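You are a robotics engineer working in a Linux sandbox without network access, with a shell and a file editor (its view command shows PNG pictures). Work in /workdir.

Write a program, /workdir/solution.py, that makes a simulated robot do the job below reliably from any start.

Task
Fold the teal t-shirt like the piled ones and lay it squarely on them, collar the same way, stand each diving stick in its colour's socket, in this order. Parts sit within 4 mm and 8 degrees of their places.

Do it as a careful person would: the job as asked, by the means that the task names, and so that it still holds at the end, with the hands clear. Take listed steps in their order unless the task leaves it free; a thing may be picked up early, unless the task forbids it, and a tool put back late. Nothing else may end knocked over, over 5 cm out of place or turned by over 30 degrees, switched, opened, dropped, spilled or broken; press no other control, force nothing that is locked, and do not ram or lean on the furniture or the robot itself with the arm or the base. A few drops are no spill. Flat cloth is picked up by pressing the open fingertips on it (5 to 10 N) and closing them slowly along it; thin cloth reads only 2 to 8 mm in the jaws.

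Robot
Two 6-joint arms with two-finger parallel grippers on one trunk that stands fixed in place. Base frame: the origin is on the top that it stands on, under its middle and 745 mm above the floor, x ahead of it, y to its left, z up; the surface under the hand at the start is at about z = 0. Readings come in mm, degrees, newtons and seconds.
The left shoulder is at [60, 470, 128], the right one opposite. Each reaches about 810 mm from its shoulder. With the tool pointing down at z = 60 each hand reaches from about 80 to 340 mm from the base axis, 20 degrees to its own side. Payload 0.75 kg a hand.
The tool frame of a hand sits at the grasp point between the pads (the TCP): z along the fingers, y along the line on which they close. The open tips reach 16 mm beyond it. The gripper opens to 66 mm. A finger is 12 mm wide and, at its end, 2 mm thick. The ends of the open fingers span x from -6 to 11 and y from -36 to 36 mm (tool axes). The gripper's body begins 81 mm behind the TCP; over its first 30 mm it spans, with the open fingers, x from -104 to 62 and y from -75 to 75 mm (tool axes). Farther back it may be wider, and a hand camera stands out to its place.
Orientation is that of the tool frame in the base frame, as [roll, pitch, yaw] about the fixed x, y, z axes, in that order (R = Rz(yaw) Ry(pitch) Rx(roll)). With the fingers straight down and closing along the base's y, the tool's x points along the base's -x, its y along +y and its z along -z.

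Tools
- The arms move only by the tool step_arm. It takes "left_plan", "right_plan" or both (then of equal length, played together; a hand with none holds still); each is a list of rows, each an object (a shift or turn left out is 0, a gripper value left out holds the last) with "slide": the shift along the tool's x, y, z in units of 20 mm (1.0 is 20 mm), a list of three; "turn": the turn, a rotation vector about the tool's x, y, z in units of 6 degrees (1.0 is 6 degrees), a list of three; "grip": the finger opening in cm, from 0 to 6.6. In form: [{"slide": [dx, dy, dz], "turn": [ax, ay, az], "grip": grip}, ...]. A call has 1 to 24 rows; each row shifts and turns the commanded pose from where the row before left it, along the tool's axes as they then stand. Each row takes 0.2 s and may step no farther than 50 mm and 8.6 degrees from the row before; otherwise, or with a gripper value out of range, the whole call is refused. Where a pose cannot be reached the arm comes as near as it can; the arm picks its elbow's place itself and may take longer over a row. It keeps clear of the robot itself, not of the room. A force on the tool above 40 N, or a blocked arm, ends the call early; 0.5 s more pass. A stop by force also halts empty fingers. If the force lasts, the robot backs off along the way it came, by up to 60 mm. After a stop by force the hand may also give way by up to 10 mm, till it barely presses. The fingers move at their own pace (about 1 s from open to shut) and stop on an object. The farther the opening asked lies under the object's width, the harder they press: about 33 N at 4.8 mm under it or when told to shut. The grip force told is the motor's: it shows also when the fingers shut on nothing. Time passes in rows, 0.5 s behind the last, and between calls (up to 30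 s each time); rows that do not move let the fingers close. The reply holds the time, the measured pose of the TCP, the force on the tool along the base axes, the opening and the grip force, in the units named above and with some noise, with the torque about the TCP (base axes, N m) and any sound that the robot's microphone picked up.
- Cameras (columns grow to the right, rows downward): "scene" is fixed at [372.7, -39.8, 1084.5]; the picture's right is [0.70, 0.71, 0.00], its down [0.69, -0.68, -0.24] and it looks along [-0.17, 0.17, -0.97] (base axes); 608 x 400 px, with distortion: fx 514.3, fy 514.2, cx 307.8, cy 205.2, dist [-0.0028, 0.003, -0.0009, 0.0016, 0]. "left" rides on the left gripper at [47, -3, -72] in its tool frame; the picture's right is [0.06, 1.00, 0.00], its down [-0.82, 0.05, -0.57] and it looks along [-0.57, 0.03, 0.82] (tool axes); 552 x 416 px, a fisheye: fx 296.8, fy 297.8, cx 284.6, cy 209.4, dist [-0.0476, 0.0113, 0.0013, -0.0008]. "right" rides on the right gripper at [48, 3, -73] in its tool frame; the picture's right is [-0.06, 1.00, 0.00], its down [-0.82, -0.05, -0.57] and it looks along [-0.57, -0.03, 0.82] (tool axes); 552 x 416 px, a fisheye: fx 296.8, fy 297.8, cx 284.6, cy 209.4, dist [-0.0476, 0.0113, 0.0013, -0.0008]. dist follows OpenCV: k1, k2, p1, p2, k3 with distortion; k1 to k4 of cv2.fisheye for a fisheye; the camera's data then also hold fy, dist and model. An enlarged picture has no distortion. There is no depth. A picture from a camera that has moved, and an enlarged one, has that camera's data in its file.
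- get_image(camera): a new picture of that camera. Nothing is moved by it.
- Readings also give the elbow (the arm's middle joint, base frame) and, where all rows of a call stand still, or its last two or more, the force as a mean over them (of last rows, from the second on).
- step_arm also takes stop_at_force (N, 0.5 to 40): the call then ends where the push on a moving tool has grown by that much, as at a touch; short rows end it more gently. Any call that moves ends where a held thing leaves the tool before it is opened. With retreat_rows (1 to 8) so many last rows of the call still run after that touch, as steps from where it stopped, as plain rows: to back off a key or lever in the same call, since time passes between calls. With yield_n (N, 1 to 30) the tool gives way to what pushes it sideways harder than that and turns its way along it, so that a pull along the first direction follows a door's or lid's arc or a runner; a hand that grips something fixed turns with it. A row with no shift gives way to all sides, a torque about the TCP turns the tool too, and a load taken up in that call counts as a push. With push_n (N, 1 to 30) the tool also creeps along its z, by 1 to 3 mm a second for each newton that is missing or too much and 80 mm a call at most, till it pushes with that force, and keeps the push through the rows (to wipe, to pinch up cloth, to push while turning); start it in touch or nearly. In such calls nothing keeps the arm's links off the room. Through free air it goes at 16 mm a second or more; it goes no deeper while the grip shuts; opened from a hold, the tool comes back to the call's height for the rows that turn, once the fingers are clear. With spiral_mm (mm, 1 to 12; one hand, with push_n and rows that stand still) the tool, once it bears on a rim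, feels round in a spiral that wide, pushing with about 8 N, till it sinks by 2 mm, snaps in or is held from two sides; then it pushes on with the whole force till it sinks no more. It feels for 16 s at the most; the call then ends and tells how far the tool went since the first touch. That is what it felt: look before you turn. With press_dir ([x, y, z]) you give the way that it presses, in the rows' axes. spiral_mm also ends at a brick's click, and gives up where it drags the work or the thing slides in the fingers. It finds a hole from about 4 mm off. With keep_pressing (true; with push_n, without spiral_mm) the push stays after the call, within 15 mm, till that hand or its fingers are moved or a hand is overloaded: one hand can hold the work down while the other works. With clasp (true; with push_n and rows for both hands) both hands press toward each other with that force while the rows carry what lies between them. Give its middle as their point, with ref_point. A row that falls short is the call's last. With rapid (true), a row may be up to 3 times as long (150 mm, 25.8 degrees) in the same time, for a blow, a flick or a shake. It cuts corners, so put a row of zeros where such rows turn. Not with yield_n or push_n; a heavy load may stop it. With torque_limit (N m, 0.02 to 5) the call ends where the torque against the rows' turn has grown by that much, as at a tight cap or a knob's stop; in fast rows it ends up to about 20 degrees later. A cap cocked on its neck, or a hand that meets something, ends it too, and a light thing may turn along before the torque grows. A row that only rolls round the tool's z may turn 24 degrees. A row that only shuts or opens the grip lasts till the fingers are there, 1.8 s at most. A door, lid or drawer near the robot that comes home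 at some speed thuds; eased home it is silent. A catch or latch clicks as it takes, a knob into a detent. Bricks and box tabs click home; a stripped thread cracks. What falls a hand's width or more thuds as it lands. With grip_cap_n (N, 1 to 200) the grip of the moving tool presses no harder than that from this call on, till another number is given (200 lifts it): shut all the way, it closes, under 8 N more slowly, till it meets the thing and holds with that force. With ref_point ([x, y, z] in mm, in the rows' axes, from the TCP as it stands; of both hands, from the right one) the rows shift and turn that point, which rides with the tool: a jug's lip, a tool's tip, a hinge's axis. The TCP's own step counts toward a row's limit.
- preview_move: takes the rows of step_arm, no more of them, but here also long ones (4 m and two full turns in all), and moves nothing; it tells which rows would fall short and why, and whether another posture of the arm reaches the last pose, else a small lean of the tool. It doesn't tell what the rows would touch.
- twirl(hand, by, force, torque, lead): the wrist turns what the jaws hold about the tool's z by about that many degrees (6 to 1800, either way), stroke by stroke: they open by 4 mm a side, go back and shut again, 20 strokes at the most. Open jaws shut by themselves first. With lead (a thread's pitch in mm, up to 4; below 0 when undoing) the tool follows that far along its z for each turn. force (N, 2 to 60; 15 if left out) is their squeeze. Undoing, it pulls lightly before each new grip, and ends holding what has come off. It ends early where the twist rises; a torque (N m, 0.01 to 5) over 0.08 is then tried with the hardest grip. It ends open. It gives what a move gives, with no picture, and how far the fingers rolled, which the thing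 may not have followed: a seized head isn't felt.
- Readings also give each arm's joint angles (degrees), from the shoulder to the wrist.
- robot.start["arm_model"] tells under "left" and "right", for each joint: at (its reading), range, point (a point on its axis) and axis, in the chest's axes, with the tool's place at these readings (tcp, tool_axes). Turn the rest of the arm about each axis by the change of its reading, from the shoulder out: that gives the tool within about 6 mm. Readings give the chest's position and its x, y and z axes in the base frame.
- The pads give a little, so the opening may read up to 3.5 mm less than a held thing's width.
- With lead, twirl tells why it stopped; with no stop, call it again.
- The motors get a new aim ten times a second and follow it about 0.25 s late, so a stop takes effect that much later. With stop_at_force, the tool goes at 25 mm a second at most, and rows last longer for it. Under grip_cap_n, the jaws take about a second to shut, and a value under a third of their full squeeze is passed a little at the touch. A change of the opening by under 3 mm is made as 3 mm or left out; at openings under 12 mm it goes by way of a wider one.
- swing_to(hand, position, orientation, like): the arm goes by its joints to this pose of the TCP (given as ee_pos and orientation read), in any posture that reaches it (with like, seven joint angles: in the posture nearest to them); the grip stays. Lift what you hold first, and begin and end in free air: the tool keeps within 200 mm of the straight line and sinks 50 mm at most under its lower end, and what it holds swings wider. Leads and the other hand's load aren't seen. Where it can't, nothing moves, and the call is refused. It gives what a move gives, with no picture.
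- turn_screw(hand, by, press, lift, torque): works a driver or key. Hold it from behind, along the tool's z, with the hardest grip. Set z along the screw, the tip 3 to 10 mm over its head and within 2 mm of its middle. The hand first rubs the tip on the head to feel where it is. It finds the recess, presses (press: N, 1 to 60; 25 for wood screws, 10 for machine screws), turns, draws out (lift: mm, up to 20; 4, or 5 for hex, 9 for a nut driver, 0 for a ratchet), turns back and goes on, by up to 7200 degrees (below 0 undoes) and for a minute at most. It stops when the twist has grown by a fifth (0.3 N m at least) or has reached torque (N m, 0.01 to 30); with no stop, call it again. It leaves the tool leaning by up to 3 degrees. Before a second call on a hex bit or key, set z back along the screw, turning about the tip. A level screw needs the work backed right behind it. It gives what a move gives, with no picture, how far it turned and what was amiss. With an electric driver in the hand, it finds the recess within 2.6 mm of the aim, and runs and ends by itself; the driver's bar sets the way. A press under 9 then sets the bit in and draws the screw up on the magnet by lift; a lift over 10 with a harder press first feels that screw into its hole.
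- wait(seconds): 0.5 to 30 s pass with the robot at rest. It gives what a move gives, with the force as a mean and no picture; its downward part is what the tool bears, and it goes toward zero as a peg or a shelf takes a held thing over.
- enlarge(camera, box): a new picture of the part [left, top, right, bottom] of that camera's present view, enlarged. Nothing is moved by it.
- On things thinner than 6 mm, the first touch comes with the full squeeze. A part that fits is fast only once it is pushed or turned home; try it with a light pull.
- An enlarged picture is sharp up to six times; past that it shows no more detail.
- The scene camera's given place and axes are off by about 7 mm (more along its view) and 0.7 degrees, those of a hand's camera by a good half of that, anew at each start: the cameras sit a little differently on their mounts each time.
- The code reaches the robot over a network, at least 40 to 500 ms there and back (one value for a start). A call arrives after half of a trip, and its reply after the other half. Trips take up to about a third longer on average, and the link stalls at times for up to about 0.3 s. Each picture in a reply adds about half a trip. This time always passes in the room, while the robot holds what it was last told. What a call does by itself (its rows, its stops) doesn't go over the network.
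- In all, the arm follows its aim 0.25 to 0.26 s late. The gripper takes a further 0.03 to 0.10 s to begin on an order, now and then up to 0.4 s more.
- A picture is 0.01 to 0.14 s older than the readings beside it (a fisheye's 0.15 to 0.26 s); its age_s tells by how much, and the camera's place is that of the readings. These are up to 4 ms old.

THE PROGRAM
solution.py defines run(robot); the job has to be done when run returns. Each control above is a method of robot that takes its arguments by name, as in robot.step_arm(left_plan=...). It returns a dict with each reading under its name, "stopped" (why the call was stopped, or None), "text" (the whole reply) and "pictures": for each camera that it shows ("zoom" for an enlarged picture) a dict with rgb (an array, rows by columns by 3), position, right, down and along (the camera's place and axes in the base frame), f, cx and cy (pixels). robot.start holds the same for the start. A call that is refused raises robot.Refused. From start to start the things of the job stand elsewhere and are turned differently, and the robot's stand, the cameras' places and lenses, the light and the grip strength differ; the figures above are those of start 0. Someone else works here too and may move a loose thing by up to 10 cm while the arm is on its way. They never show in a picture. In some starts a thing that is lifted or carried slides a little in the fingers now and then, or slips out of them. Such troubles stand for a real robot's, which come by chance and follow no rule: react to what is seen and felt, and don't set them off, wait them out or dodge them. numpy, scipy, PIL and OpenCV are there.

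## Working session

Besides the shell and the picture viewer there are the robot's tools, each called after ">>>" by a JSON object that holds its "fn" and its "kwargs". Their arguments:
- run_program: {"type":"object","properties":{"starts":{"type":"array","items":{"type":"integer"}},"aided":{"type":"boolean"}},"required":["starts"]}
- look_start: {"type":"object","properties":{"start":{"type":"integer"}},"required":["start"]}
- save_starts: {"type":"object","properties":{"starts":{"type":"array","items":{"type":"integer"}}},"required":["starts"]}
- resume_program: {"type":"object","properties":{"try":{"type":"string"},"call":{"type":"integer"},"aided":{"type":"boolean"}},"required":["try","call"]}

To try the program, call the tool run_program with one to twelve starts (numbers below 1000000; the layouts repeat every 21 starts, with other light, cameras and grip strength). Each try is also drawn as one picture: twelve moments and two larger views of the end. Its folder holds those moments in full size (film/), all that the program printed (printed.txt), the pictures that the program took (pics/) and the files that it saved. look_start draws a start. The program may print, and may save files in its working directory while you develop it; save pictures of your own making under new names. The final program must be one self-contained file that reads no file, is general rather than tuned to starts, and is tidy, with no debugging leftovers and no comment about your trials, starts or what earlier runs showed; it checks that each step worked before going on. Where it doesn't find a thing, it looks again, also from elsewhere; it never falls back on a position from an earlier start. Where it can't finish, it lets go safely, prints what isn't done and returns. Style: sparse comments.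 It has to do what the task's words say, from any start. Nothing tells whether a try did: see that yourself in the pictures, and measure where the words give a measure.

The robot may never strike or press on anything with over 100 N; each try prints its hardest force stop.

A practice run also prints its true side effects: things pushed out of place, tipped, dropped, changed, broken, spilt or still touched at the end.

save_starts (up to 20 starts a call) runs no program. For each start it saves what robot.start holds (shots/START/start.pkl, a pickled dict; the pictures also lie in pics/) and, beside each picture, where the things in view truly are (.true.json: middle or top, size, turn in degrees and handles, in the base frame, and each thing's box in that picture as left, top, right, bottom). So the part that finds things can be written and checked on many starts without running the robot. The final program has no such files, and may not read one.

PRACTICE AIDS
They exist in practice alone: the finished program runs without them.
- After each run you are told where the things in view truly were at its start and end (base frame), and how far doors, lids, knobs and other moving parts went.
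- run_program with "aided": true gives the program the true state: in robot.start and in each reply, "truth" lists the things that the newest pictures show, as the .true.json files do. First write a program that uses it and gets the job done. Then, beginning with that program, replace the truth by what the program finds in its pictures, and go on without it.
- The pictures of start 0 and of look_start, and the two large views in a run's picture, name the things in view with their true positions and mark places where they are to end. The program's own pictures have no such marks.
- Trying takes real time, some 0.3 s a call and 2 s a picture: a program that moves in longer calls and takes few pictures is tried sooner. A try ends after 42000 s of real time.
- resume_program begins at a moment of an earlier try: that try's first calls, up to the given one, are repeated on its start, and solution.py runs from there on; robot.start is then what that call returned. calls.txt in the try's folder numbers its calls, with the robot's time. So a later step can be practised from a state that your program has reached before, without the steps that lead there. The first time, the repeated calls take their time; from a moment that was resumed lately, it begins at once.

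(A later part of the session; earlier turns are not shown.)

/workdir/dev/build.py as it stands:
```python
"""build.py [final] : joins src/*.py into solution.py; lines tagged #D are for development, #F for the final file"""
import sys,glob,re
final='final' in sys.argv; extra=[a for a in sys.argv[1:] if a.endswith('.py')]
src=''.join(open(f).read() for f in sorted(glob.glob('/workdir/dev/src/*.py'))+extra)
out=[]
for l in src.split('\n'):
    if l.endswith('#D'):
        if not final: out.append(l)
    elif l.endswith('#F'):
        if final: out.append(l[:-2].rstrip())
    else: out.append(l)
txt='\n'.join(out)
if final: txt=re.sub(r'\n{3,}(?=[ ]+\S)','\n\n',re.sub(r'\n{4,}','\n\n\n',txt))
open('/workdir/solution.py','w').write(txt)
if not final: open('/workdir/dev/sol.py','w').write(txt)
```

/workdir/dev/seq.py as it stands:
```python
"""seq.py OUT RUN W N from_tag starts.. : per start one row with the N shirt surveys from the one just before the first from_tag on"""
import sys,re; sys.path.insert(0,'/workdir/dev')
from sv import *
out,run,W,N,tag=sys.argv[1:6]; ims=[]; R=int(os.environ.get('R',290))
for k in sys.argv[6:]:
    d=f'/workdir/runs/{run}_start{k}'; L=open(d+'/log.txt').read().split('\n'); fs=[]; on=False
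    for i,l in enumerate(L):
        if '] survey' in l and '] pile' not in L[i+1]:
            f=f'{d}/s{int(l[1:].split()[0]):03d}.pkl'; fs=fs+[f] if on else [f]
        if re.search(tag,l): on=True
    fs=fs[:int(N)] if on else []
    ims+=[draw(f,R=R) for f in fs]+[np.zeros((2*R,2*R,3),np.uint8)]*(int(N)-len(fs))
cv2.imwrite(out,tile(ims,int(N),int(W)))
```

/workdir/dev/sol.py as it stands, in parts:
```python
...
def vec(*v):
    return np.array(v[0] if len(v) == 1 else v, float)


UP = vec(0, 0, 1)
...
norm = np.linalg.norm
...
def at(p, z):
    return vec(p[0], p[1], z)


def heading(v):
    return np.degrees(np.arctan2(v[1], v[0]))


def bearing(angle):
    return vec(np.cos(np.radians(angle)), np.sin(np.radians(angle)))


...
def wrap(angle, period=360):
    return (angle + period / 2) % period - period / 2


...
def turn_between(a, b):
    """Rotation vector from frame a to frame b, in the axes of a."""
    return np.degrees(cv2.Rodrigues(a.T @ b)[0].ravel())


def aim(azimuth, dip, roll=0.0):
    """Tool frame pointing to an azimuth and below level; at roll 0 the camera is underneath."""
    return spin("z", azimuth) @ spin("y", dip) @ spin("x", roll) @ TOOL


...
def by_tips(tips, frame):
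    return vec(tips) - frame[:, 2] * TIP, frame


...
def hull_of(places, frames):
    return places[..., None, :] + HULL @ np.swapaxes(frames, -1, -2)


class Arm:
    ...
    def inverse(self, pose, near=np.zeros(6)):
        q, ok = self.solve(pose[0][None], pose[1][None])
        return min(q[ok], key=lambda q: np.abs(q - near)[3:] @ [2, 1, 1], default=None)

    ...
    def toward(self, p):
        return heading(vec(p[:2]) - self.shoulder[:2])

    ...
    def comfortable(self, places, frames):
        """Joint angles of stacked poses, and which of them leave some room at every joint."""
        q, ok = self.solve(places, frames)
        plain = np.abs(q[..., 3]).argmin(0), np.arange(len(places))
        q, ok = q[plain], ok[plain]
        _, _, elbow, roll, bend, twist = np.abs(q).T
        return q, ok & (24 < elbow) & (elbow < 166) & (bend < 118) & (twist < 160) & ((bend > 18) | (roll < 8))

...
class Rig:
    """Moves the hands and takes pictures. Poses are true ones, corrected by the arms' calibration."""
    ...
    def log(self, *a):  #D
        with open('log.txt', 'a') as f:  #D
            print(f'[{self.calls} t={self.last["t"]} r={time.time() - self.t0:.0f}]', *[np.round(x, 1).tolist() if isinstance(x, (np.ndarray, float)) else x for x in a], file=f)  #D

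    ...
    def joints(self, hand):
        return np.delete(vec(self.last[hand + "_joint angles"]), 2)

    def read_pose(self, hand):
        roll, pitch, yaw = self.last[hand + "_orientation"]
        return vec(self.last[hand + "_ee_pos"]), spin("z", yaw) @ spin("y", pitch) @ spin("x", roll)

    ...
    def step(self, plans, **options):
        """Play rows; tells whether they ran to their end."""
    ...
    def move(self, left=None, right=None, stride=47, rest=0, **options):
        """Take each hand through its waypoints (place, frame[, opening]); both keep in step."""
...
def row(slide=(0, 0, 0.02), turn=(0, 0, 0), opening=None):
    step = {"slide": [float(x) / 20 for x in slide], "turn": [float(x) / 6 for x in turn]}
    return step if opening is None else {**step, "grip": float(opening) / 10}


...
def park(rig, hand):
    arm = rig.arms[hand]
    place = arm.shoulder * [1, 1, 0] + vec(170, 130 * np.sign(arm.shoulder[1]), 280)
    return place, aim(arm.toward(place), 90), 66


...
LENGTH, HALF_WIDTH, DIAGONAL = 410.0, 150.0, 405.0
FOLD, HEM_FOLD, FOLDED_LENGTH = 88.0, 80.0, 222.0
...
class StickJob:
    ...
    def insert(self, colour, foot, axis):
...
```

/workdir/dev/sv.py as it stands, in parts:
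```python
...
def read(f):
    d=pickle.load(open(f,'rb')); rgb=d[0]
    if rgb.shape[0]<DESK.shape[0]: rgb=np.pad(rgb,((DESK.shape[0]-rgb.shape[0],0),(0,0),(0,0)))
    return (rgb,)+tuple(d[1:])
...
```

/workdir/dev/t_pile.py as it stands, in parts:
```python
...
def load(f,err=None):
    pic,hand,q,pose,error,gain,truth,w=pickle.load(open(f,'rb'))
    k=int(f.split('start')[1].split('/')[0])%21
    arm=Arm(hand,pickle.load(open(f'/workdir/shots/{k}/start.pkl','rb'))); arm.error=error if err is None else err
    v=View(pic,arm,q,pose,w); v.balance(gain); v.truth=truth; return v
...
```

```bash
cd /workdir; python - <<'E'
import pickle,glob,numpy as np,sys
sys.path.insert(0,'dev')
for f in sorted(glob.glob('runs/013_start64/v*.pkl')):
    d=pickle.load(open(f,'rb')); n=int(f[-7:-4])
    if d[1]=='left' and (55<n<140 or 230<n<262): print(n,d[2],d[3][0])
s=pickle.load(open('shots/1/start.pkl','rb')); print(s['arm_model']['left'])
E
grep -E "plan right" runs/013_start77/log.txt | sed -n 2p | cut -c1-200; grep -E "plan right" runs/013_start82/log.txt | sed -n 2p | cut -c1-200; ls runs/013_start64/film; awk -F'[[ ]' '$2>=231 && $2<=262' runs/013_start64/log.txt | cut -c1-150
```

```text
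59 [ 57.   49.8  45.3  22.8  48.3 -35.2] [ 385.  -137.3  100.9]
80 [87.3 54.4 28.6  1.5 76.4 -0.1] [  85.4 -176.1  104.2]
104 [ 70.7  64.4   2.9   3.1 112.  -17.1] [240.8 -76.3 120.5]
137 [ 73.9  63.5   4.    3.2 111.1 -17.8] [210.7 -87.6 124. ]
234 [ 64.6  50.7   2.7   2.2 106.6 -28. ] [301.5 -56.3 263.2]
236 [ 64.3  50.2   3.7   2.3 106.6 -27.9] [303.6 -54.  263. ]
238 [ 64.   49.5   2.1   2.3 107.9 -27.4] [303.7 -47.2 277.2]
240 [ 63.6  49.5   2.    2.3 108.7 -27. ] [306.2 -43.7 276.5]
242 [ 62.7  50.    3.1   2.4 109.4 -25.5] [313.8 -38.1 264.5]
244 [ 62.7  49.9   3.2   2.4 110.  -25.2] [313.1 -36.5 264.9]
246 [ 61.8  49.    2.    2.3 111.4 -22. ] [317.5 -25.9 279.1]
248 [ 61.8  49.    2.    2.3 111.9 -21.7] [316.9 -24.7 278.4]
250 [ 61.7  49.7   2.    2.8 110.2 -18.4] [319.7 -31.4 272.7]
252 [ 60.7  49.8   2.9   2.7 109.7 -17.5] [329.6 -28.5 267.4]
254 [ 58.3  50.6   2.7   1.5 111.  -21.6] [352.2 -12.8 259. ]
256 [ 58.3  51.2   2.5   1.2 111.5 -21.6] [352.6 -12.  254.1]
258 [ 57.9  51.1   2.1   1.5 112.3 -20.8] [354.5  -7.9 256.5]
260 [ 56.9  50.9   2.    1.5 113.9 -19.8] [359.2   2.3 257. ]
{'at': [49.08, -1.1, 0.0, 73.73, -0.04, 108.13, 48.92], 'range': [[-175.0, 175.0], [-104.0, 70.0], [0.0, 0.0], [2.0, 178.0], [-175.0, 175.0], [-105.0, 126.0], [-175.0, 175.0]], 'point': [[60.0, 470.0, -48.0], [60.0, 470.0, 0.0], [60.0, 470.0, 0.0], [95.2, 429.4, 301.1], [220.2, 285.1, 360.8], [282.8, 213.0, 390.7], [281.9, 214.1, 286.0]], 'axis': [[0.0, 0.0, -1.0], [0.7556, 0.655, 0.0], [0.0, 0.0, 0.0], [0.7556, 0.655, 0.0], [-0.6251, 0.7212, -0.2986], [0.7555, 0.6552, 0.0007], [0.0082, -0.0105, 0.9999]], 'slides': [False, False, False, False, False, False, False], 'tcp': [281.2, 215.1, 191.0], 'tool_axes': [[-1.0, 0.0018, 0.0074], [0.0018, 0.9999, 0.0105], [-0.0074, 0.0105, -0.9999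]]}
[76 t=130.3 r=1418]   plan right cost 16.0 n 26 dips [80, 80, 80, 80, 80, 80, 80, 80, 80, 68, 49, 49, 46, 49, 68, 80, 90, 90, 90, 90, 90, 90, 90, 90, 90, 90]
[79 t=146.2 r=1856]   plan right cost 30.8 n 26 dips [55, 50, 62, 80, 90, 90, 90, 90, 70, 70, 50, 30, 30, 30, 50, 70, 70, 90, 90, 90, 90, 90, 90, 90, 90, 90]
00_0s.png
01_26s.png
02_76s.png
03_103s.png
04_135s.png
05_193s.png
06_239s.png
07_334s.png
08_412s.png
09_509s.png
10_698s.png
11_767s.png
```

View /workdir/runs/013_start64/film.png

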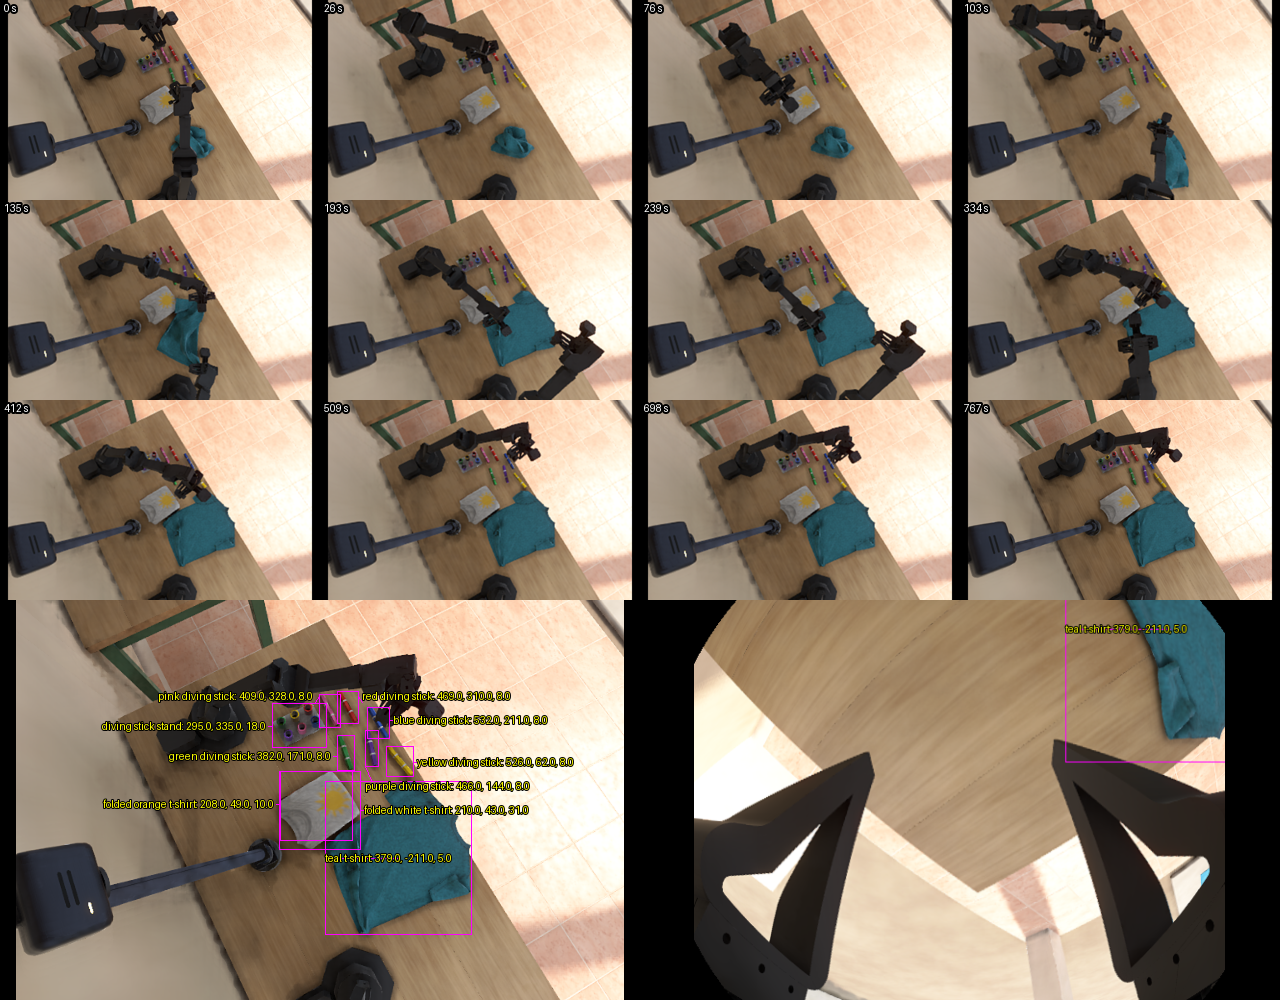

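```bash
cd /workdir; cat > dev/pinches.py <<'E'
import sys,re,glob,ast
for d in sorted(glob.glob(f'/workdir/runs/{sys.argv[1]}_start*')):
    out=[]; want={}
    for l in open(d+'/log.txt'):
        m=re.search(r'\] (DRAW OUT|DIAGONAL|HEM|FETCH|FOLD|HALF|TRANSFER|UPSET|RELAY|SPAN)',l)
        if m: out.append(' |'+m[1][:2])
        m=re.search(r'want (\w)\w+ (\[.*?\]) at (\[.*?\])',l)
        if m: want[m[1]]=ast.literal_eval(m[2])
        m=re.search(r'\] shut (again )?(\w):(\[.*?\]) F\[.*?\] w([\d.]+) g([\d.]+)',l)
        if m and want:
            z=ast.literal_eval(m[3])[2]-want[m[2]][2]; w=float(m[4])
            if m[1]: out.pop()
            out.append(f" {m[2]}{w:.1f}"+('' if z<9 else f'(+{z:.0f})')+('!' if w<0.95 else ''))
        if '] plan pink' in l: break
    print(d[-2:],''.join(out)[:420])
E
python dev/pinches.py 013;  c() { sed 's/np.float64//g; s/array//g; s/\(\.[0-9]\)[0-9]*/\1/g; s/ r=[0-9]*\]/]/' | cut -c1-${1:-150}; }; awk -F'[[ ]' '$2>=126 && $2<=142' runs/013_start75/log.txt | grep -v -E "TRUE|collar|\] hem" | c;  awk -F'[[ ]' '$2>=163 && $2<=187' runs/013_start73/log.txt | grep -v -E "TRUE|collar|\] hem" | c
```

```text
64  |DR r3.7 |DI l3.7 r3.7 |HE l3.7 r5.1 |HE l0.0(+91)! r0.0(+50)! l0.0(+84)! r0.0(+44)! l0.0(+88)! r0.0(+38)! |UP |HE l0.0(+114)! r0.0(+49)! l0.0(+105)! r0.0(+44)! l0.0(+98)! r0.0(+39)! |UP |HE l0.0(+127)! r0.0(+55)! l0.0(+132)! r0.0(+51)! l0.0(+128)! r0.0(+46)! |UP |HE l0.0(+215)! r0.0(+67)! l0.0(+221)! r0.0(+78)! l0.0(+233)! r0.0(+72)! |UP l0.0(+224)! l0.0(+128)! l0.0(+174)! l0.0(+114)! l0.0(+151)! l0.0(+123)! l0.0(+
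65  |DR r3.7 |DI l4.8 r4.8 |HE l2.4 r3.4 |HE l2.7 r3.1 |FO r3.4 |FO r2.7 |FO r4.4 |FO r4.1 |HA l3.7 r4.1 |TR l7.1 r7.5
66  |DR r4.2 |DI l3.5 r4.1 |HE l4.1 r4.8 |FO r4.1 |FO r2.4 |FO r3.2 |FO r2.4 |FO r2.8 |HA l5.7 r3.4 |TR l9.0 r6.9
69  |DR r4.0 |DI l3.6 r4.2 |HE l3.1 r3.6 |HE l4.9 r3.0(+17) |FO r4.2 |FO r2.5 |FO r3.8 |FO r3.8 |FO r3.2 |HA l2.3 r0.0(+39)! r0.0(+67)! r4.5 |TR l6.8 r7.4
72  |DR r3.8 |DI l3.5 r4.8 |HE l3.8 r4.0 |HE l4.0 r4.0 |FO r3.2 |FO r3.8 |FO r4.0 |FO r4.5 |FO r4.0 |HA l3.0 r2.2(+27) |TR l8.2 r9.5
73  |DR r3.7 |DI l3.1 r3.7 |HE l2.2 r5.9 |HE l5.0 r6.2 |FO r5.0 |FO r1.9 |FO r6.2 |FO r4.0 |HA l0.0! r0.0(+53)! l0.0(+32)! r0.0(+64)! l0.0(+37)! r0.0(+59)! |UP
75  |DR r3.6 |DI l3.4 r3.8 |HE l2.9 r4.6 |HE l4.6 r3.0 |FO r0.0! r0.0! r0.0! |UP |FO r0.0! r0.0! r0.0! |UP |FO r0.0! r0.0! r0.0! |UP |HE l3.0 r5.5 |FO r0.0! r0.0! r0.0! |UP
77  |DR r4.0 |DI l2.9 r3.6 |HE l2.9 r0.0(+26)! r0.0(+30)! r2.2(+46) |UP |DR r8.3 |DI l7.2 r7.6 |DR r4.0 |DI l3.6 r3.6 |DR r4.7 |DI l3.6 r6.1
79  |DR r5.4 |DI l3.9 r4.2 |HE l5.4 r3.0(+14) |FO r3.3 |FO r4.2 |FO r4.5 |FO r4.5 |FO r6.3 |HA l2.7 r0.0(+40)! r0.0(+37)! r7.5 |TR l7.5 r8.1
80  |DR r4.1 |DI l3.0 r3.7 |HE l3.7 r0.7! r1.9 |UP |DR r5.2 |DI l3.3 r3.7 |DR r4.4 |DI l4.4 r4.1 |DR r4.1 |DI l4.4 r4.1
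81  |DR r3.6 |DI l3.4 r4.8 |HE l3.0 r6.7 |FO r3.4 |FO r4.2 |FO r2.5 |FO r4.2 |FO r5.5 |HA l4.9 r4.9 |TR l6.7 r6.8
82  |DR r4.3 |DI l4.0 r4.3 |HE l0.0! r0.0(+74)! l0.0(+31)! r0.0(+79)! l0.0(+42)! r0.0(+79)! |UP |HE l0.0(+26)! r0.0(+72)! l0.0(+44)! r0.0(+80)! l0.0(+45)! r0.0(+80)! |UP |HE l0.0(+32)! r0.0(+72)! l0.0(+46)! r0.0(+78)! l0.0(+24)! r0.0(+79)! |UP
[126 t=235.0] survey right 4 area 136044 cut 0
[126 t=235.0]   body [200.2, -349.7] 39.1 reach -36.7
[126 t=235.0] AIDED BODY
[126 t=235.0] FOLD 1 at 10.7 148.1 line 85.7 free 46.4
[126 t=235.0]   plan right cost 0.1 n 5 dips [90, 90, 90, 90, 90]
[128 t=239.8]   hover right edge off -8.3 shift [10.5, -1.0]
[129 t=241.1]    want right [152.0, -178.0, 44.0] at [152.0, -176.4, 46.0]
[130 t=243.7] shut r:[152, -179, 32] F[0, 1, 2] w0.0 g25.8 
[133 t=246.9]    want right [158.0, -180.0, 44.0] at [158.2, -175.3, 52.6]
[134 t=249.4] shut r:[160, -179, 41] F[0, 0, 4] w0.0 g26.4 
[137 t=253.3]    want right [166.0, -183.0, 44.0] at [167.7, -177.6, 53.9]
[138 t=255.8] shut r:[165, -184, 40] F[-1, -4, 1] w0.0 g25.8 
[142 t=260.8] UPSET the fingers did not take the cloth
[163 t=330.9] survey right 2 area 78708 cut 0
[163 t=330.9]   follow None None 2.4
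[163 t=330.9]   sides [(108, -96), (106, -95), (103, -92), (98, -90), (96, -88), (93, -85), (87, -82), (83, -80), (76, -76)] s -28.9 420.3
[163 t=330.9] HALF -5.0 86.0 6.7 to 370.0
[163 t=330.9]   plan left cost 31.7 n 12 dips [50, 50, 50, 50, 50, 50, 44, 44, 44, 44, 44, 38]
[163 t=330.9]   plan right cost 5.4 n 12 dips [90, 90, 90, 90, 90, 90, 90, 90, 90, 90, 90, 90]
[165 t=335.6]   hover right edge off 4.3 shift [-1.0, -4.0]
[167 t=339.8]   hover left edge off -7.1 shift [4.0, -3.0]
[168 t=341.6]    want left [150.0, -250.0, 7.8] at [146.9, -239.4, 45.6]
[169 t=344.2] shut l:[166, -244, 13] F[2, -31, 0] w0.0 g20.0 
[169 t=344.2]    want right [200.0, -414.0, 2.0] at [201.1, -409.9, 55.2]
[170 t=345.3] shut r:[201, -411, 55] F[1, 2, 5] w37.5 g0.0 
[171 t=346.5] shut again r:[201, -411, 55] F[2, 1, -1] w0.0 g19.5 
[174 t=350.9]    want left [158.0, -254.0, 7.8] at [159.4, -252.2, 54.9]
[175 t=353.5] shut l:[159, -256, 40] F[0, -9, 4] w0.0 g17.2 
[175 t=353.5]    want right [201.0, -404.0, 2.0] at [202.5, -409.0, 65.9]
[176 t=354.6] shut r:[202, -407, 66] F[0, 0, 5] w51.8 g0.1 
[177 t=355.8] shut again r:[202, -407, 66] F[2, 2, -2] w0.0 g18.0 
[180 t=360.4]    want left [166.0, -258.0, 7.8] at [158.8, -258.7, 52.1]
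[181 t=363.1] shut l:[168, -261, 45] F[0, -4, 4] w0.0 g19.9 
[181 t=363.1]    want right [205.0, -396.0, 2.0] at [204.9, -399.8, 64.1]
[182 t=364.7] shut r:[206, -396, 61] F[0, 0, 5] w60.1 g0.1 
[183 t=366.1] shut again r:[205, -395, 61] F[3, 0, 0] w0.0 g15.7 
[187 t=371.9] UPSET the fingers did not take the cloth
[187 t=371.9] TROUBLE dev time
```

```bash
cd /workdir
cat > dev/x_probe.py <<'E'


def run(robot):
    rig = Rig(robot); res = []; rng = np.random.default_rng(int(os.getcwd().split('start')[-1]))
    rig.move(left=park(rig, 'left')); arm = rig.arms['right']
    rig.move(right=(vec(330, -430, 220), aim(8, 90), 30))
    here = rig.read_pose('right')
    def rows_to(a, poses):
        out = []
        for b in poses:
            out.append(row(a[1].T @ (b[0] - a[0]), turn_between(a[1], b[1]))); a = b
        return out
    t0 = time.time()
    for i in range(260):
        ang = rng.uniform(-10, 50); r = rng.uniform(115, 215)
        tips = at(arm.shoulder[:2] + bearing(ang) * r, 2)
        frame = aim(rng.uniform(-180, 180), rng.choice([55, 62, 70, 80, 90, 90]))
        p, frame = by_tips(tips, frame)
        if not arm.comfortable(p[None], frame[None])[1][0]: continue
        out = at(bearing(ang), 0)
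        poses = [(p + out * 130 + UP * 120, frame)] + [(p + out * d, frame) for d in range(120, -1, -8)]
        try: a = robot.preview_move(right_plan=rows_to(here, poses))
        except robot.Refused as e: a = {'text': 'REF ' + str(e)}
        res.append((p, frame, out, {k: v for k, v in a.items() if k != 'pictures'}))
        if time.time() - t0 > 240: break
    pickle.dump(res, open('probe.pkl', 'wb')); rig.log('probed', len(res))
    # elbow trap and way out
    left = rig.arms['left']; q = lambda: rig.joints('left')
    rig.move(left=(vec(420, 200, 200), aim(left.toward((420, 200)), 90))); rig.log(q())
    p, f = rig.read_pose('left'); out = at(bearing(left.toward(p)), 0)
    rig.step({'left': [row(f.T @ out * 25)] * 8}); rig.log('out', q(), rig.last['text'][:500])
    p, f = rig.read_pose('left'); rig.step({'left': [row(f.T @ out * -25)] * 6}); rig.log('back', q(), rig.last['text'][:500])
    goal = vec(350, 250, 280), aim(-40, 90); like = np.insert(left.inverse(goal), 2, 0)
    from scipy.spatial.transform import Rotation
    try:
        rig.last = robot.swing_to(hand='left', position=goal[0].tolist(), orientation=Rotation.from_matrix(goal[1]).as_euler('xyz', degrees=True).tolist(), like=like.tolist())
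        rig.log('swing', q(), like, list(rig.last), rig.last['text'][:500])
    except robot.Refused as e: rig.log('refused', e)
E
cd dev; python build.py x_probe.py; cp sol.py /tmp/sol_probe.py; python -c "import ast;ast.parse(open('/workdir/solution.py').read())"
```

```text
(no output)
```

>>> {"fn": "run_program", "kwargs": {"starts": [15,20]}}

```text
start 15: the program ran to its end; ended at 36 s after 186 calls; force stops 0; side effects: none; picture: runs/014_start15/film.png
truly, at the start (base frame, mm): teal t-shirt middle [348.0, -292.0, 26.0], its own corners (two of the hem, then the upper outer ends) [[329.0, -293.0, 1.0], [381.0, -334.0, 1.0], [414.0, -360.0, 5.0], [260.0, -248.0, 1.0]], the middle of its top edge [389.0, -400.0, 1.0], 24% lying open; red diving stick middle [457.0, 303.0, 8.0], turned -29.0 degrees; yellow diving stick middle [512.0, 154.0, 8.0], turned 131.0 degrees; green diving stick middle [424.0, 141.0, 8.0], turned -19.0 degrees; blue diving stick middle [514.0, 327.0, 8.0], turned 19.0 degrees; pink diving stick middle [406.0, 320.0, 8.0], turned 33.0 degrees; purple diving stick middle [473.0, 137.0, 8.0], turned 170.0 degrees; folded white t-shirt middle [258.0, 126.0, 31.0], turned 96.0 degrees; folded orange t-shirt middle [256.0, 131.0, 10.0], turned 94.0 degrees; diving stick stand middle [295.0, 335.0, 18.0], turned -180.0 degrees
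truly, at the end (base frame, mm): teal t-shirt middle [348.0, -292.0, 26.0], its own corners (two of the hem, then the upper outer ends) [[329.0, -293.0, 1.0], [381.0, -334.0, 1.0], [414.0, -360.0, 5.0], [260.0, -248.0, 1.0]], the middle of its top edge [389.0, -400.0, 1.0], 24% lying open; red diving stick middle [457.0, 303.0, 8.0], turned -29.0 degrees; yellow diving stick middle [512.0, 154.0, 8.0], turned 131.0 degrees; green diving stick middle [424.0, 141.0, 8.0], turned -19.0 degrees; blue diving stick middle [514.0, 327.0, 8.0], turned 19.0 degrees; pink diving stick middle [406.0, 320.0, 8.0], turned 33.0 degrees; purple diving stick middle [473.0, 137.0, 8.0], turned 170.0 degrees; diving stick stand middle [295.0, 335.0, 18.0], turned -180.0 degrees; folded white t-shirt middle [258.0, 126.0, 31.0], turned 96.0 degrees; folded orange t-shirt middle [256.0, 131.0, 10.0], turned 94.0 degrees

start 20: the program ran to its end; ended at 22 s after 177 calls; force stops 0; side effects: none; picture: runs/014_start20/film.png
truly, at the start (base frame, mm): teal t-shirt middle [271.0, -137.0, 26.0], its own corners (two of the hem, then the upper outer ends) [[252.0, -133.0, 1.0], [294.0, -185.0, 1.0], [320.0, -218.0, 5.0], [195.0, -73.0, 1.0]], the middle of its top edge [287.0, -251.0, 1.0], 24% lying open; red diving stick middle [411.0, 460.0, 8.0], turned -29.0 degrees; yellow diving stick middle [467.0, 304.0, 8.0], turned 138.0 degrees; green diving stick middle [357.0, 251.0, 8.0], turned -5.0 degrees; blue diving stick middle [479.0, 491.0, 8.0], turned 9.0 degrees; pink diving stick middle [365.0, 435.0, 8.0], turned 37.0 degrees; purple diving stick middle [421.0, 290.0, 8.0], turned 169.0 degrees; folded white t-shirt middle [188.0, 233.0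, 31.0], turned 97.0 degrees; diving stick stand middle [245.0, 485.0, 18.0], turned -180.0 degrees; folded orange t-shirt middle [186.0, 238.0, 10.0], turned 94.0 degrees
truly, at the end (base frame, mm): teal t-shirt middle [271.0, -137.0, 26.0], its own corners (two of the hem, then the upper outer ends) [[252.0, -133.0, 1.0], [294.0, -185.0, 1.0], [320.0, -218.0, 5.0], [195.0, -73.0, 1.0]], the middle of its top edge [287.0, -251.0, 1.0], 24% lying open; red diving stick middle [411.0, 460.0, 8.0], turned -29.0 degrees; yellow diving stick middle [467.0, 304.0, 8.0], turned 138.0 degrees; green diving stick middle [357.0, 251.0, 8.0], turned -5.0 degrees; blue diving stick middle [479.0, 491.0, 8.0], turned 9.0 degrees; pink diving stick middle [365.0, 435.0, 8.0], turned 37.0 degrees; purple diving stick middle [421.0, 290.0, 8.0], turned 169.0 degrees; folded white t-shirt middle [188.0, 233.0, 31.0], turned 97.0 degrees; folded orange t-shirt middle [186.0, 238.0, 10.0], turned 94.0 degrees; diving stick stand middle [245.0, 485.0, 18.0], turned -180.0 degrees
```

```bash
cd /workdir; cat runs/014_start15/log.txt | cut -c1-900; python - <<'E'
import pickle
r=pickle.load(open('runs/014_start15/probe.pkl','rb')); print(list(r[0][3]))
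for x in r[:6]: print(x[0].round(), x[3]['text'][:700],'\n')
E
```

```text
[2 t=4.9 r=101] probed 180
[3 t=31.2 r=107] [37.1, 18.0, 71.6, -0.8, 91.3, 0.3]
[4 t=33.0 r=111] out [37.0, 49.9, 16.4, -0.8, 115.0, -0.2] t: 33.0
left_ee_pos: [491.0, 147.9, 196.6]
left_orientation: [179.3, -1.3, 143.1]
left_contact_force: [-9.5, 8.2, -3.0]
left_wrist_torque: [-0.18, -0.2, 0.02]
left_width: 66.1
left_grasp_force: 0.0
left_joint angles: [37.0, 49.9, 0.0, 16.4, -0.8, 115.0, -0.2]
left_elbow: [273.9, 309.0, 276.0]
left hand out of reach, approached as far as the arm can: row 4 (row 4: joint 3 at its end (1 is at the shoulder); short by 10.0 mm and 0.0 degrees)
right_ee_pos: [329.4, -430.7, 215.2]
right_orientation: [
[5 t=34.9 r=115] back [36.9, 7.7, 87.3, -0.8, 86.5, 0.0] t: 34.9
left_ee_pos: [375.5, 235.9, 191.9]
left_orientation: [179.2, -1.4, 143.0]
left_contact_force: [11.0, -9.6, 3.6]
left_wrist_torque: [0.15, 0.17, 0.03]
left_width: 66.1
left_grasp_force: 0.1
left_joint angles: [36.9, 7.7, 0.0, 87.3, -0.8, 86.5, 0.0]
left_elbow: [139.0, 410.1, 417.0]
right_ee_pos: [329.4, -430.6, 215.3]
right_orientation: [179.2, -0.4, -172.1]
right_contact_force: [2.3, 0.4, 0.6]
right_wrist_torque: [-0.07, 0.05, -0.03]
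right_width: 29.9
right_grasp_force: 0.0
right_joint a
[5 t=36.0 r=118] swing [37.0, 3.1, 79.0, 0.0, 99.9, -2.8] [37.2, 1.7, 0.0, 78.0, 0.0, 100.3, -2.8] ['stopped', 'text', 't', 'left_ee_pos', 'left_orientation', 'left_contact_force', 'left_wrist_torque', 'left_width', 'left_grasp_force', 'left_joint angles', 'left_elbow', 'right_ee_pos', 'right_orientation', 'right_contact_force', 'right_wrist_torque', 'right_width', 'right_grasp_force', 'right_joint angles', 'right_elbow', 'chest position', 'chest axes', 'pictures'] t: 36.0
left_ee_pos: [352.2, 249.8, 265.9]
left_orientation: [-179.9, -2.0, 140.2]
left_contact_force: [0.3, -1.2, -6.7]
left_wrist_torque: [-0.01, -0.28, 0.04]
left_width: 66.1
left_grasp_force: 0.0
left_joint angles: [37.0, 3.1, 0.0, 79.0, 0.0, 99.9, -2.8]
left_elbow: [120.0, 423.9, 424.0]
right_ee_pos: [329.4, -430.6, 215.3]
right_orientation: [179.2, -0.4, -172.1]
right_contact_force: [2.1, 0.8, -0.3]
right_wrist_torque: [-0.09, 0.05, -0.02]
right_width: 29.9
right_grasp_force: 0.1
right_joi
['stopped', 'text', 'every row is in reach']
[ 223. -361.   16.] every row is in reach 

[ 190. -359.   18.] every row is in reach 

[ 257. -498.   17.] every row is in reach 

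[ 251. -385.   16.] every row is in reach 

[ 181. -358.   17.] every row is in reach 

[ 181. -379.   18.] every row is in reach 
```

```bash
cd /workdir; python - <<'E'
import pickle,re,collections,sys
sys.path.insert(0,'dev')
from sol import *
r=pickle.load(open('runs/014_start15/probe.pkl','rb'))+pickle.load(open('runs/014_start20/probe.pkl','rb'))
c=collections.Counter(re.sub(r'[\d.]+','#',x[3]['text'])[:260] for x in r)
for k,v in c.most_common(6): print(v,k)
bad=[x for x in r if 'every' not in x[3]['text']]
for x in bad[:3]: print(x[3]['text'][:600])
E
```

```text
174 every row is in reach
19 right hand would fall short: row #, #, # (row #: the arm would meet the robot's body; short by # mm and # degrees; no clear posture reaches the last pose from here; it does with the tool turned by [-#, #, #] degrees about the base axes)
17 right hand would fall short: row #, # (row #: the arm would meet the robot's body; short by # mm and # degrees; no clear posture reaches the last pose from here; it does with the tool turned by [-#, #, #] degrees about the base axes)
12 right hand would fall short: row #, #, #, #, # (row #: the arm would meet the robot's body; short by # mm and # degrees; no clear posture reaches the last pose from here)
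11 right hand would fall short: row # (row #: the arm would meet the robot's body; short by # mm and # degrees; no clear posture reaches the last pose from here; it does with the tool turned by [-#, #, -#] degrees about the base axes)
11 right hand would fall short: row #, #, #, # (row #: the arm would meet the robot's body; short by # mm and # degrees; no clear posture reaches the last pose from here)
right hand would fall short: row 15, 16, 17 (row 15: the arm would meet the robot's body; short by 3.0 mm and 0.0 degrees; no clear posture reaches the last pose from here; it does with the tool turned by [-19.0, 23.0, 0.0] degrees about the base axes)
right hand would fall short: row 16, 17 (row 16: the arm would meet the robot's body; short by 6.0 mm and 0.0 degrees; no clear posture reaches the last pose from here; it does with the tool turned by [-7.0, 13.0, 0.0] degrees about the base axes)
right hand would fall short: row 12, 13, 14, 15, 16, 17 (row 12: the arm would meet the robot's body; short by 4.0 mm and 0.0 degrees; no clear posture reaches the last pose from here; it does with the tool turned by [-2.0, 28.0, -10.0] degrees about the base axes)
```

```bash
cd /workdir; cat > dev/t_foot.py <<'E'
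import pickle,re,sys
sys.path.insert(0,'/workdir/dev')
from sol import *
r=pickle.load(open('/workdir/runs/014_start15/probe.pkl','rb'))+pickle.load(open('/workdir/runs/014_start20/probe.pkl','rb'))
S=vec(60,-470); B=[];F=[]
for p,f,out,a in r:
    t=a['text']
    if 'every' in t: F.append((p,f)); continue
    m=re.search(r"\(row (\d+): the arm would meet the robot's body; short by ([\d.]+) mm",t)
    if not m or int(m[1])<3: print('other',t[:160]); continue
    B.append((p+out*(120-8*(int(m[1])-2)+float(m[2])),f))
P,Fr=(vec(x) for x in zip(*B)); P0,F0=(vec(x) for x in zip(*F))
if __name__=='__main__':
    h=hull_of(P,Fr); d=norm(h[...,:2]-S,axis=-1); i=d.argmin(1)
    rows=sorted((round(heading((Fr[k].T@at(S-P[k,:2],0))[:2])),round(np.degrees(np.arcsin(-Fr[k][2,2]))),round(norm(P[k,:2]-S)),round(d[k,i[k]]),round(h[k,i[k],2])) for k in range(len(P)))
    print(len(B),len(F)); print([x for x in rows if x[1]>=89]); print(np.percentile(d.min(1),[0,5,25,50,75,95,100]).round())
    print(np.percentile(norm(hull_of(P0,F0)[...,:2]-S,axis=-1).min(1),[0,5,25]).round())
E
python dev/t_foot.py | cut -c1-2500
```

```text
other right hand would fall short: row 1, 2, 3, 4, 5, 6, 7, 8, 9, 10, 11, 12, 13, 14, 15, 16, 17 (row 1: joint 6 at its end (1 is at the shoulder); short by 23.0 mm a
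other right hand would fall short: row 1, 2, 3, 4, 5, 6, 7, 8, 9, 10, 11, 12, 13, 14, 15, 16, 17 (row 1: joint 6 at its end (1 is at the shoulder); short by 28.0 mm a
175 174
[(-158, 90, 154, 42, 99), (-157, 90, 158, 43, 99), (-152, 90, 154, 32, 99), (-152, 90, 163, 40, 99), (-148, 90, 157, 30, 99), (-146, 90, 163, 35, 99), (-145, 90, 167, 39, 99), (-116, 90, 160, 71, 99), (-116, 90, 165, 77, 99), (-114, 90, 164, 76, 99), (-111, 90, 168, 82, 99), (-110, 90, 158, 74, 99), (-108, 90, 155, 73, 99), (-106, 90, 160, 79, 99), (-94, 90, 151, 77, 99), (-93, 90, 160, 86, 99), (-92, 90, 159, 84, 99), (-85, 90, 154, 78, 99), (-85, 90, 161, 86, 99), (-74, 90, 166, 87, 99), (-72, 90, 160, 79, 99), (-70, 90, 159, 74, 99), (-68, 90, 159, 73, 99), (-66, 90, 162, 73, 143), (-62, 90, 165, 72, 99), (-58, 90, 161, 66, 99), (-57, 90, 167, 71, 99), (-46, 90, 159, 62, 99), (-45, 90, 156, 60, 99), (-30, 90, 156, 72, 143), (-8, 90, 143, 76, 82), (-7, 90, 138, 72, 82), (-2, 90, 143, 80, 82), (8, 90, 142, 76, 82), (18, 90, 150, 81, 99), (20, 90, 152, 82, 99), (23, 90, 151, 78, 99), (38, 90, 162, 71, 99), (42, 90, 163, 69, 99), (43, 90, 156, 61, 99), (43, 90, 162, 67, 99), (44, 90, 163, 67, 99), (49, 90, 163, 66, 99), (53, 90, 162, 65, 99), (55, 90, 171, 75, 99), (58, 90, 166, 70, 143), (63, 90, 160, 69, 99), (67, 90, 168, 80, 99), (75, 90, 165, 86, 99), (78, 90, 164, 90, 99), (86, 90, 154, 79, 99), (94, 90, 152, 78, 99), (103, 90, 162, 84, 143), (110, 90, 159, 75, 99), (112, 90, 165, 78, 99), (113, 90, 163, 76, 99), (130, 90, 162, 48, 99), (130, 90, 165, 52, 99), (155, 90, 156, 39, 99), (157, 90, 158, 43, 99)]
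[ 30.  43.  70.  80. 104. 115. 121.]
[31. 53. 79.]
```

```bash
cd /workdir; cat >> dev/t_foot.py <<'E'
    for k in (0,60,90,110,140,200):
        d=norm((P-Fr[:,:,2]*k)[:,:2]-S,axis=1); d0=norm((P0-F0[:,:,2]*k)[:,:2]-S,axis=1); print(k,np.percentile(d,[0,5,25,50,75,95,100]).round(),np.percentile(d0,[0,5,25]).round())
    dip=np.degrees(np.arcsin(-Fr[:,2,2])); d=norm((P-Fr[:,:,2]*100)[:,:2]-S,axis=1); rel=[round(wrap(heading(Fr[k][:2,2])-heading(P[k,:2]-S))) for k in range(len(P))]
    print(sorted((round(dip[k]),rel[k],round(d[k]),round(norm(P[k,:2]-S))) for k in range(len(P)) if dip[k]<65))
E
python dev/t_foot.py | tail -7 | cut -c1-1800
```

```text
0 [138. 150. 159. 167. 192. 207. 217.] [143. 155. 175.]
60 [138. 153. 161. 168. 186. 195. 199.] [143. 161. 177.]
90 [138. 152. 160. 169. 185. 193. 196.] [143. 160. 176.]
110 [138. 152. 160. 168. 185. 193. 199.] [143. 158. 176.]
140 [138. 151. 158. 167. 186. 199. 206.] [143. 155. 175.]
200 [125. 142. 156. 166. 190. 216. 231.] [125. 151. 173.]
[(55, -114, 177, 145), (55, -111, 191, 163), (55, -96, 183, 168), (55, -96, 196, 182), (55, -93, 192, 180), (55, -89, 194, 186), (55, -89, 194, 186), (55, -88, 194, 187), (55, -81, 190, 190), (55, -81, 196, 197), (55, -74, 191, 199), (55, -68, 191, 206), (55, -60, 192, 215), (55, -59, 191, 214), (55, -46, 180, 215), (55, -41, 167, 206), (55, 39, 171, 212), (55, 53, 188, 217), (55, 58, 187, 212), (55, 60, 186, 208), (55, 61, 184, 204), (55, 61, 185, 206), (55, 62, 186, 206), (55, 63, 190, 208), (55, 73, 187, 196), (55, 85, 188, 185), (55, 87, 196, 191), (55, 88, 186, 179), (55, 95, 190, 177), (55, 101, 186, 166), (62, -125, 178, 147), (62, -117, 176, 150), (62, -114, 181, 156), (62, -113, 179, 156), (62, -104, 185, 168), (62, -102, 175, 159), (62, -66, 191, 205), (62, -64, 187, 202), (62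, -33, 160, 197), (62, 16, 168, 212), (62, 55, 184, 207), (62, 59, 177, 196), (62, 67, 183, 196), (62, 75, 187, 194), (62, 75, 189, 196), (62, 76, 195, 202), (62, 87, 187, 183), (62, 93, 186, 178), (62, 93, 192, 184)]
```

```bash
cd /workdir; cat > dev/stk.py <<'E'
import sys,re,glob
for d in sorted(glob.glob(f'/workdir/runs/{sys.argv[1]}_start*')):
    if len(sys.argv)>2 and d.split('start')[-1] not in sys.argv[2:]: continue
    out=[]
    for l in open(d+'/log.txt'):
        if m:=re.search(r'\] plan (\w+) \[',l): out.append('\n   '+m[1][:3])
        elif not out: continue
        elif m:=re.search(r'lifted l:.* w([\d.]+)',l): out.append(f' w{m[1]}')
        elif m:=re.search(r'in hand \[(.*?)\] ([\d.]+) \[(.*)\]',l): out.append(f" h[{m[1].replace(' ','')}]{m[2]}"+''.join(x.strip()[0] for x in m[3].split(',')))
        elif m:=re.search(r'TRUE \[(.*?)\] (\S+) tilt (\d+)',l): out.append(f" T({m[1].replace(' ','').replace('.0','')})t{m[3]}")
        elif m:=re.search(r'pressed (\S+)',l): out.append(f' {float(m[1]):.0f}')
        elif 'mouth None' in l: out.append(' NOMOUTH')
        elif 'STOP' in l: out.append(' STOP')
        elif m:=re.search(r'check (\w+) (\S+)',l): out.append(f' c{m[1][:2]}{float(m[2]):.0f}')
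    print(d.split('start')[-1],''.join(out))
E
python dev/stk.py 013 65 66 69 72 73 75 77 79 80 81 82
```

```text
65 
   pin w17.7 h[0.3,-1.2,1.2]0.3TT T(2,-1)t1 34 34 T(0,-2)t1 36 36 T(4,-1)t1 36 36 T(-2,-2)t0 36 35 T(1,0)t0 30 12 7
   yel w17.7 h[2.1,0.6,2.5]1.2TT T(3,0)t0 26 11 4
   gre w17.7 h[-2.3,0.4,0.2]1.1TT T(-3,-3)t1 32 32 T(-2,-3)t0 36 36 T(-6,-5)t0 36 36 T(0,-2)t1 33 15 6
   pur w17.7 h[-0.8,0.3,-0.0]0.5TT T(-2.4,-2.1)t1 29 19 2
   red w17.7 h[-0.5,-0.8,-0.8]0.6TT T(1.4,-0.9)t180 32 32 T(0.4,-0.9)t180 39 39 T(5.4,1.1)t180 36 36 T(-1.6,-1.9)t179 35 34 T(-1.6,2.1)t179 31 14 9
   blu w17.7 h[1.2,-0.4,1.2]0.6TT T(1.6,-0.9)t0 26 6 cbl38 cpi51 cgr47 cre47 cpu44 cye53
66 
   pin w17.5 h[-0.1,0.1,-4.5]0.7FT T(-1,-2)t2 28 13 -3
   yel w17.5 h[0.9,2.6,-0.9]1.1TT T(2,0)t0 29 16 2
   gre w17.5 h[-1.4,-0.9,-4.4]0.5TT T(-3,0)t0 30 23 16 8
   pur w17.5 h[1.4,-1.8,1.0]0.9TT T(1,0)t2 31 20 10 4
   red w17.6 h[-0.1,0.2,-0.9]0.3FT T(-1,-1)t180 31 16 6
   blu w17.5 h[-2.3,-7.7,-1.6]3.5TT T(0,4)t4 31 31 T(1,4)t3 36 36 T(-2,3)t4 34 20 8 cye57 cpu40 cpi14 cre51 cbl42 cgr44 cpi17 cpi25
69 
   pin STOP w0.0
   yel w17.4 h[0.2,-0.2,0.3]0.2TT T(-1,0)t1 27 10 3
   gre w17.6 h[2.9,0.1,-1.5]1.8TT T(-1,0)t1 29 17 7
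   pur w17.6 h[0.2,0.8,-1.9]0.6FT T(-2,0)t2 28 16 0
   red w17.6 h[0.3,0.0,-2.9]0.2TT T(0,3)t179 29 9 2
   blu w17.6 h[-0.3,0.3,-0.8]0.4FT T(-2,3)t2 27 8 cpu42 cbl50 cgr43 cre47 cye54
   pin w17.6 h[1.2,-3.3,-1.2]1.9TT T(2,-1)t1 23 4 cpi61 cpu45 cbl42 cgr48 cre43 cye56
72 
   pin w17.5 h[0.1,-0.6,0.1]0.4FT T(-1,0)t1 29 12 4
   yel w17.5 h[2.4,-0.7,-1.1]0.8TT T(-2,1)t1 27 10 3
   gre w17.5 h[-0.8,-0.8,-4.6]0.4TT T(-2,1)t1 29 15 3
   pur w17.5 h[0.5,0.2,-1.7]0.6TT T(-3,-1)t1 28 10 2
   red w17.5 h[0.3,-0.6,0.8]0.5FT T(-1,3)t0 29 11 4
   blu w17.5 h[0.9,-1.8,0.1]0.9TT T(-2,0)t1 23 7 cgr48 cpi53 cbl39 cye62 cpu40 cre51
73 
   pin w17.7 h[1.7,1.2,-3.0]0.8TT T(3,-1)t179 25 6
   yel w17.7 h[3.0,1.0,-2.4]1.3TT T(2,-1)t1 27 11 2
   gre w17.7 h[1.8,-0.4,-2.6]0.8TT T(-2,0)t1 31 20 4
   pur w17.7 h[1.1,0.3,-2.2]0.8TT T(-1,1)t1 30 14 3
   red w17.7 h[0.0,-0.1,-1.5]0.4FT T(0,-1)t0 27 10 3
   blu w17.7 h[1.8,-0.5,-1.1]0.5TT T(1,1)t1 23 4 cgr48 cye60 cpu43 cpi48 cre46 cbl34
75 
   pin w17.5 h[0.0,-0.3,-1.1]0.4FT T(-1,-1)t1 30 29 T(1,-4)t1 39 39 T(3,-1)t1 36 36 T(-3,-4)t1 36 36 T(-2,0)t1 30 13 6
   yel w17.5 h[2.6,-0.2,-2.0]0.9TT T(2,0)t0 28 13 1
   gre w17.5 h[-0.3,-2.1,-2.1]0.7TT T(-3,0)t1 28 15 0
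   pur w17.5 h[-0.2,0.1,-0.3]0.1TT T(-1,0)t1 29 19 9
   red w17.5 h[-0.2,-0.7,-4.5]1.0TT T(0,-1)t179 24 6
   blu w35.9 cgr43 cre50 cye62 cpu40 cpi54
   blu w17.5 h[1.4,-0.5,-0.2]0.4TT T(1,-1)t1 21 7 cgr47 cre44 cye59 cpu39 cpi53 cbl36
77 
   pin w17.6 h[-0.6,-1.9,1.9]0.3TT T(0,-2)t0 28 13 5
   yel w17.6 h[1.5,-0.2,2.1]0.9TT T(-2,-1)t1 31 19 3
   gre w17.6 h[0.8,0.1,-1.4]0.2TT T(1,2)t0 30 18 4
   pur w17.6 h[0.7,-2.6,-0.2]0.7TT T(-3,1)t1 30 22 11 3
   red w17.6 h[0.1,-0.1,0.6]0.2FT T(-1,0)t0 30 14 4
   blu w17.6 h[0.1,0.0,-2.4]0.5FT T(0,0)t179 25 8 cpi55 cye57 cre51 cgr46 cpu42 cbl44
79 
   pin w17.7 h[0.1,-0.4,0.4]0.3FT T(1,-1)t0 26 8
   yel w17.7 h[-2.2,-2.8,0.3]1.6TT T(-1,0)t1 26 11 4
   gre w17.7 h[0.9,-1.2,-3.1]0.7TT T(-3,1)t1 30 19 3
   pur w17.7 h[10.7,4.3,-1.2]6.1TT T(-6,-1)t6 31 31 T(-5,-2)t7 36 36 T(-8,-2)t8 36 36 T(-3,-4)t8 36 36 T(-6,-6)t8 36 36 T(-6,2)t9 35 35 h[0.2,-5.5,-0.6]2.4TT T(-6,-1)t10 35 35 T(-7,-1)t11 36 36 T(-10,-3)t12 33 16 6
   red w17.7 h[1.0,0.0,-1.2]0.4TT T(0,0)t180 25 6
   blu w17.7 h[0.3,-1.1,1.2]0.4TT T(1,0)t0 21 4 cgr46 cpu9 cbl42 cre46 cye57 cpi55 cpu6 cpu9 cgr48 cbl39 cre46 cye54 cpi53 cgr48 cbl37 cre47 cye58 cpi50 cgr49 cbl39 cre46 cye54 cpi54
80 
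   pin w17.4 h[-0.2,1.9,-1.9]0.9TT T(-1,4)t179 30 17 4
   yel w17.4 h[-0.1,0.2,1.5]0.4TT T(-1,-1)t179 34 24 12 6
   gre w35.9
   pur w17.4 h[1.0,0.0,-2.0]0.6TT T(0,1)t1 34 25 15 7
   red w17.4 h[0.5,0.6,-0.3]0.3TT T(-1,-1)t0 31 17 5
   blu w17.4 h[-0.6,0.7,-0.5]0.7TT T(-2,-1)t0 32 17 5 cre47 cye46 cpi62 cbl46 cpu46
   gre w17.4 h[-1.3,-1.3,0.7]0.6TT T(0,0)t0 35 24 15 6 cre45 cgr55 cye54 cpi52 cbl39 cpu50
81 
   pin w17.7 h[0.0,-0.1,-1.2]0.3FT T(-3,-3)t0 32 29 15 5
   yel w35.9
   gre w17.5 h[2.3,-0.2,-1.7]1.1TT T(-0.6,1.9)t1 30 17 4
   pur w17.7 h[1.3,0.1,-3.3]1.0TT T(-1.4,2.9)t1 31 18 4
   red w17.5 h[0.1,-0.1,-0.6]0.2FT T(-0.6,-0.9)t0 32 31 T(-0.6,-2.9)t1 36 29 20 12 9
   blu w17.5 h[0.5,1.2,-0.5]0.8TT T(-1,1)t1 27 11 5 cpu42 cbl44 cre50 cgr45 cpi64
   yel w17.5 h[0.3,-0.1,0.3]0.3FT T(0,0)t1 29 14 6 cpu41 cbl40 cre48 cgr45 cpi53 cye65
82 
   pin w17.6 h[-0.5,0.8,1.4]0.7FT T(3,-1)t179 28 12 -5
   yel w17.6 h[1.6,0.9,-2.3]0.8TT T(2,1)t1 26 10 2
   gre w17.6 h[0.4,-0.3,-1.1]0.1TT T(-2,0)t1 30 27 13 1
   pur w17.6 h[0.4,0.4,-1.5]0.5TT T(-1,-1)t1 30 16 2
   red w17.6 h[-0.1,0.1,-0.6]0.2FT T(0,-1)t1 28 12 4
   blu w17.6 h[0.1,-0.0,-0.3]0.1FT T(0,3)t179 28 14 4 cpi69 cye47 cre43 cpu44 cbl44 cgr44
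```

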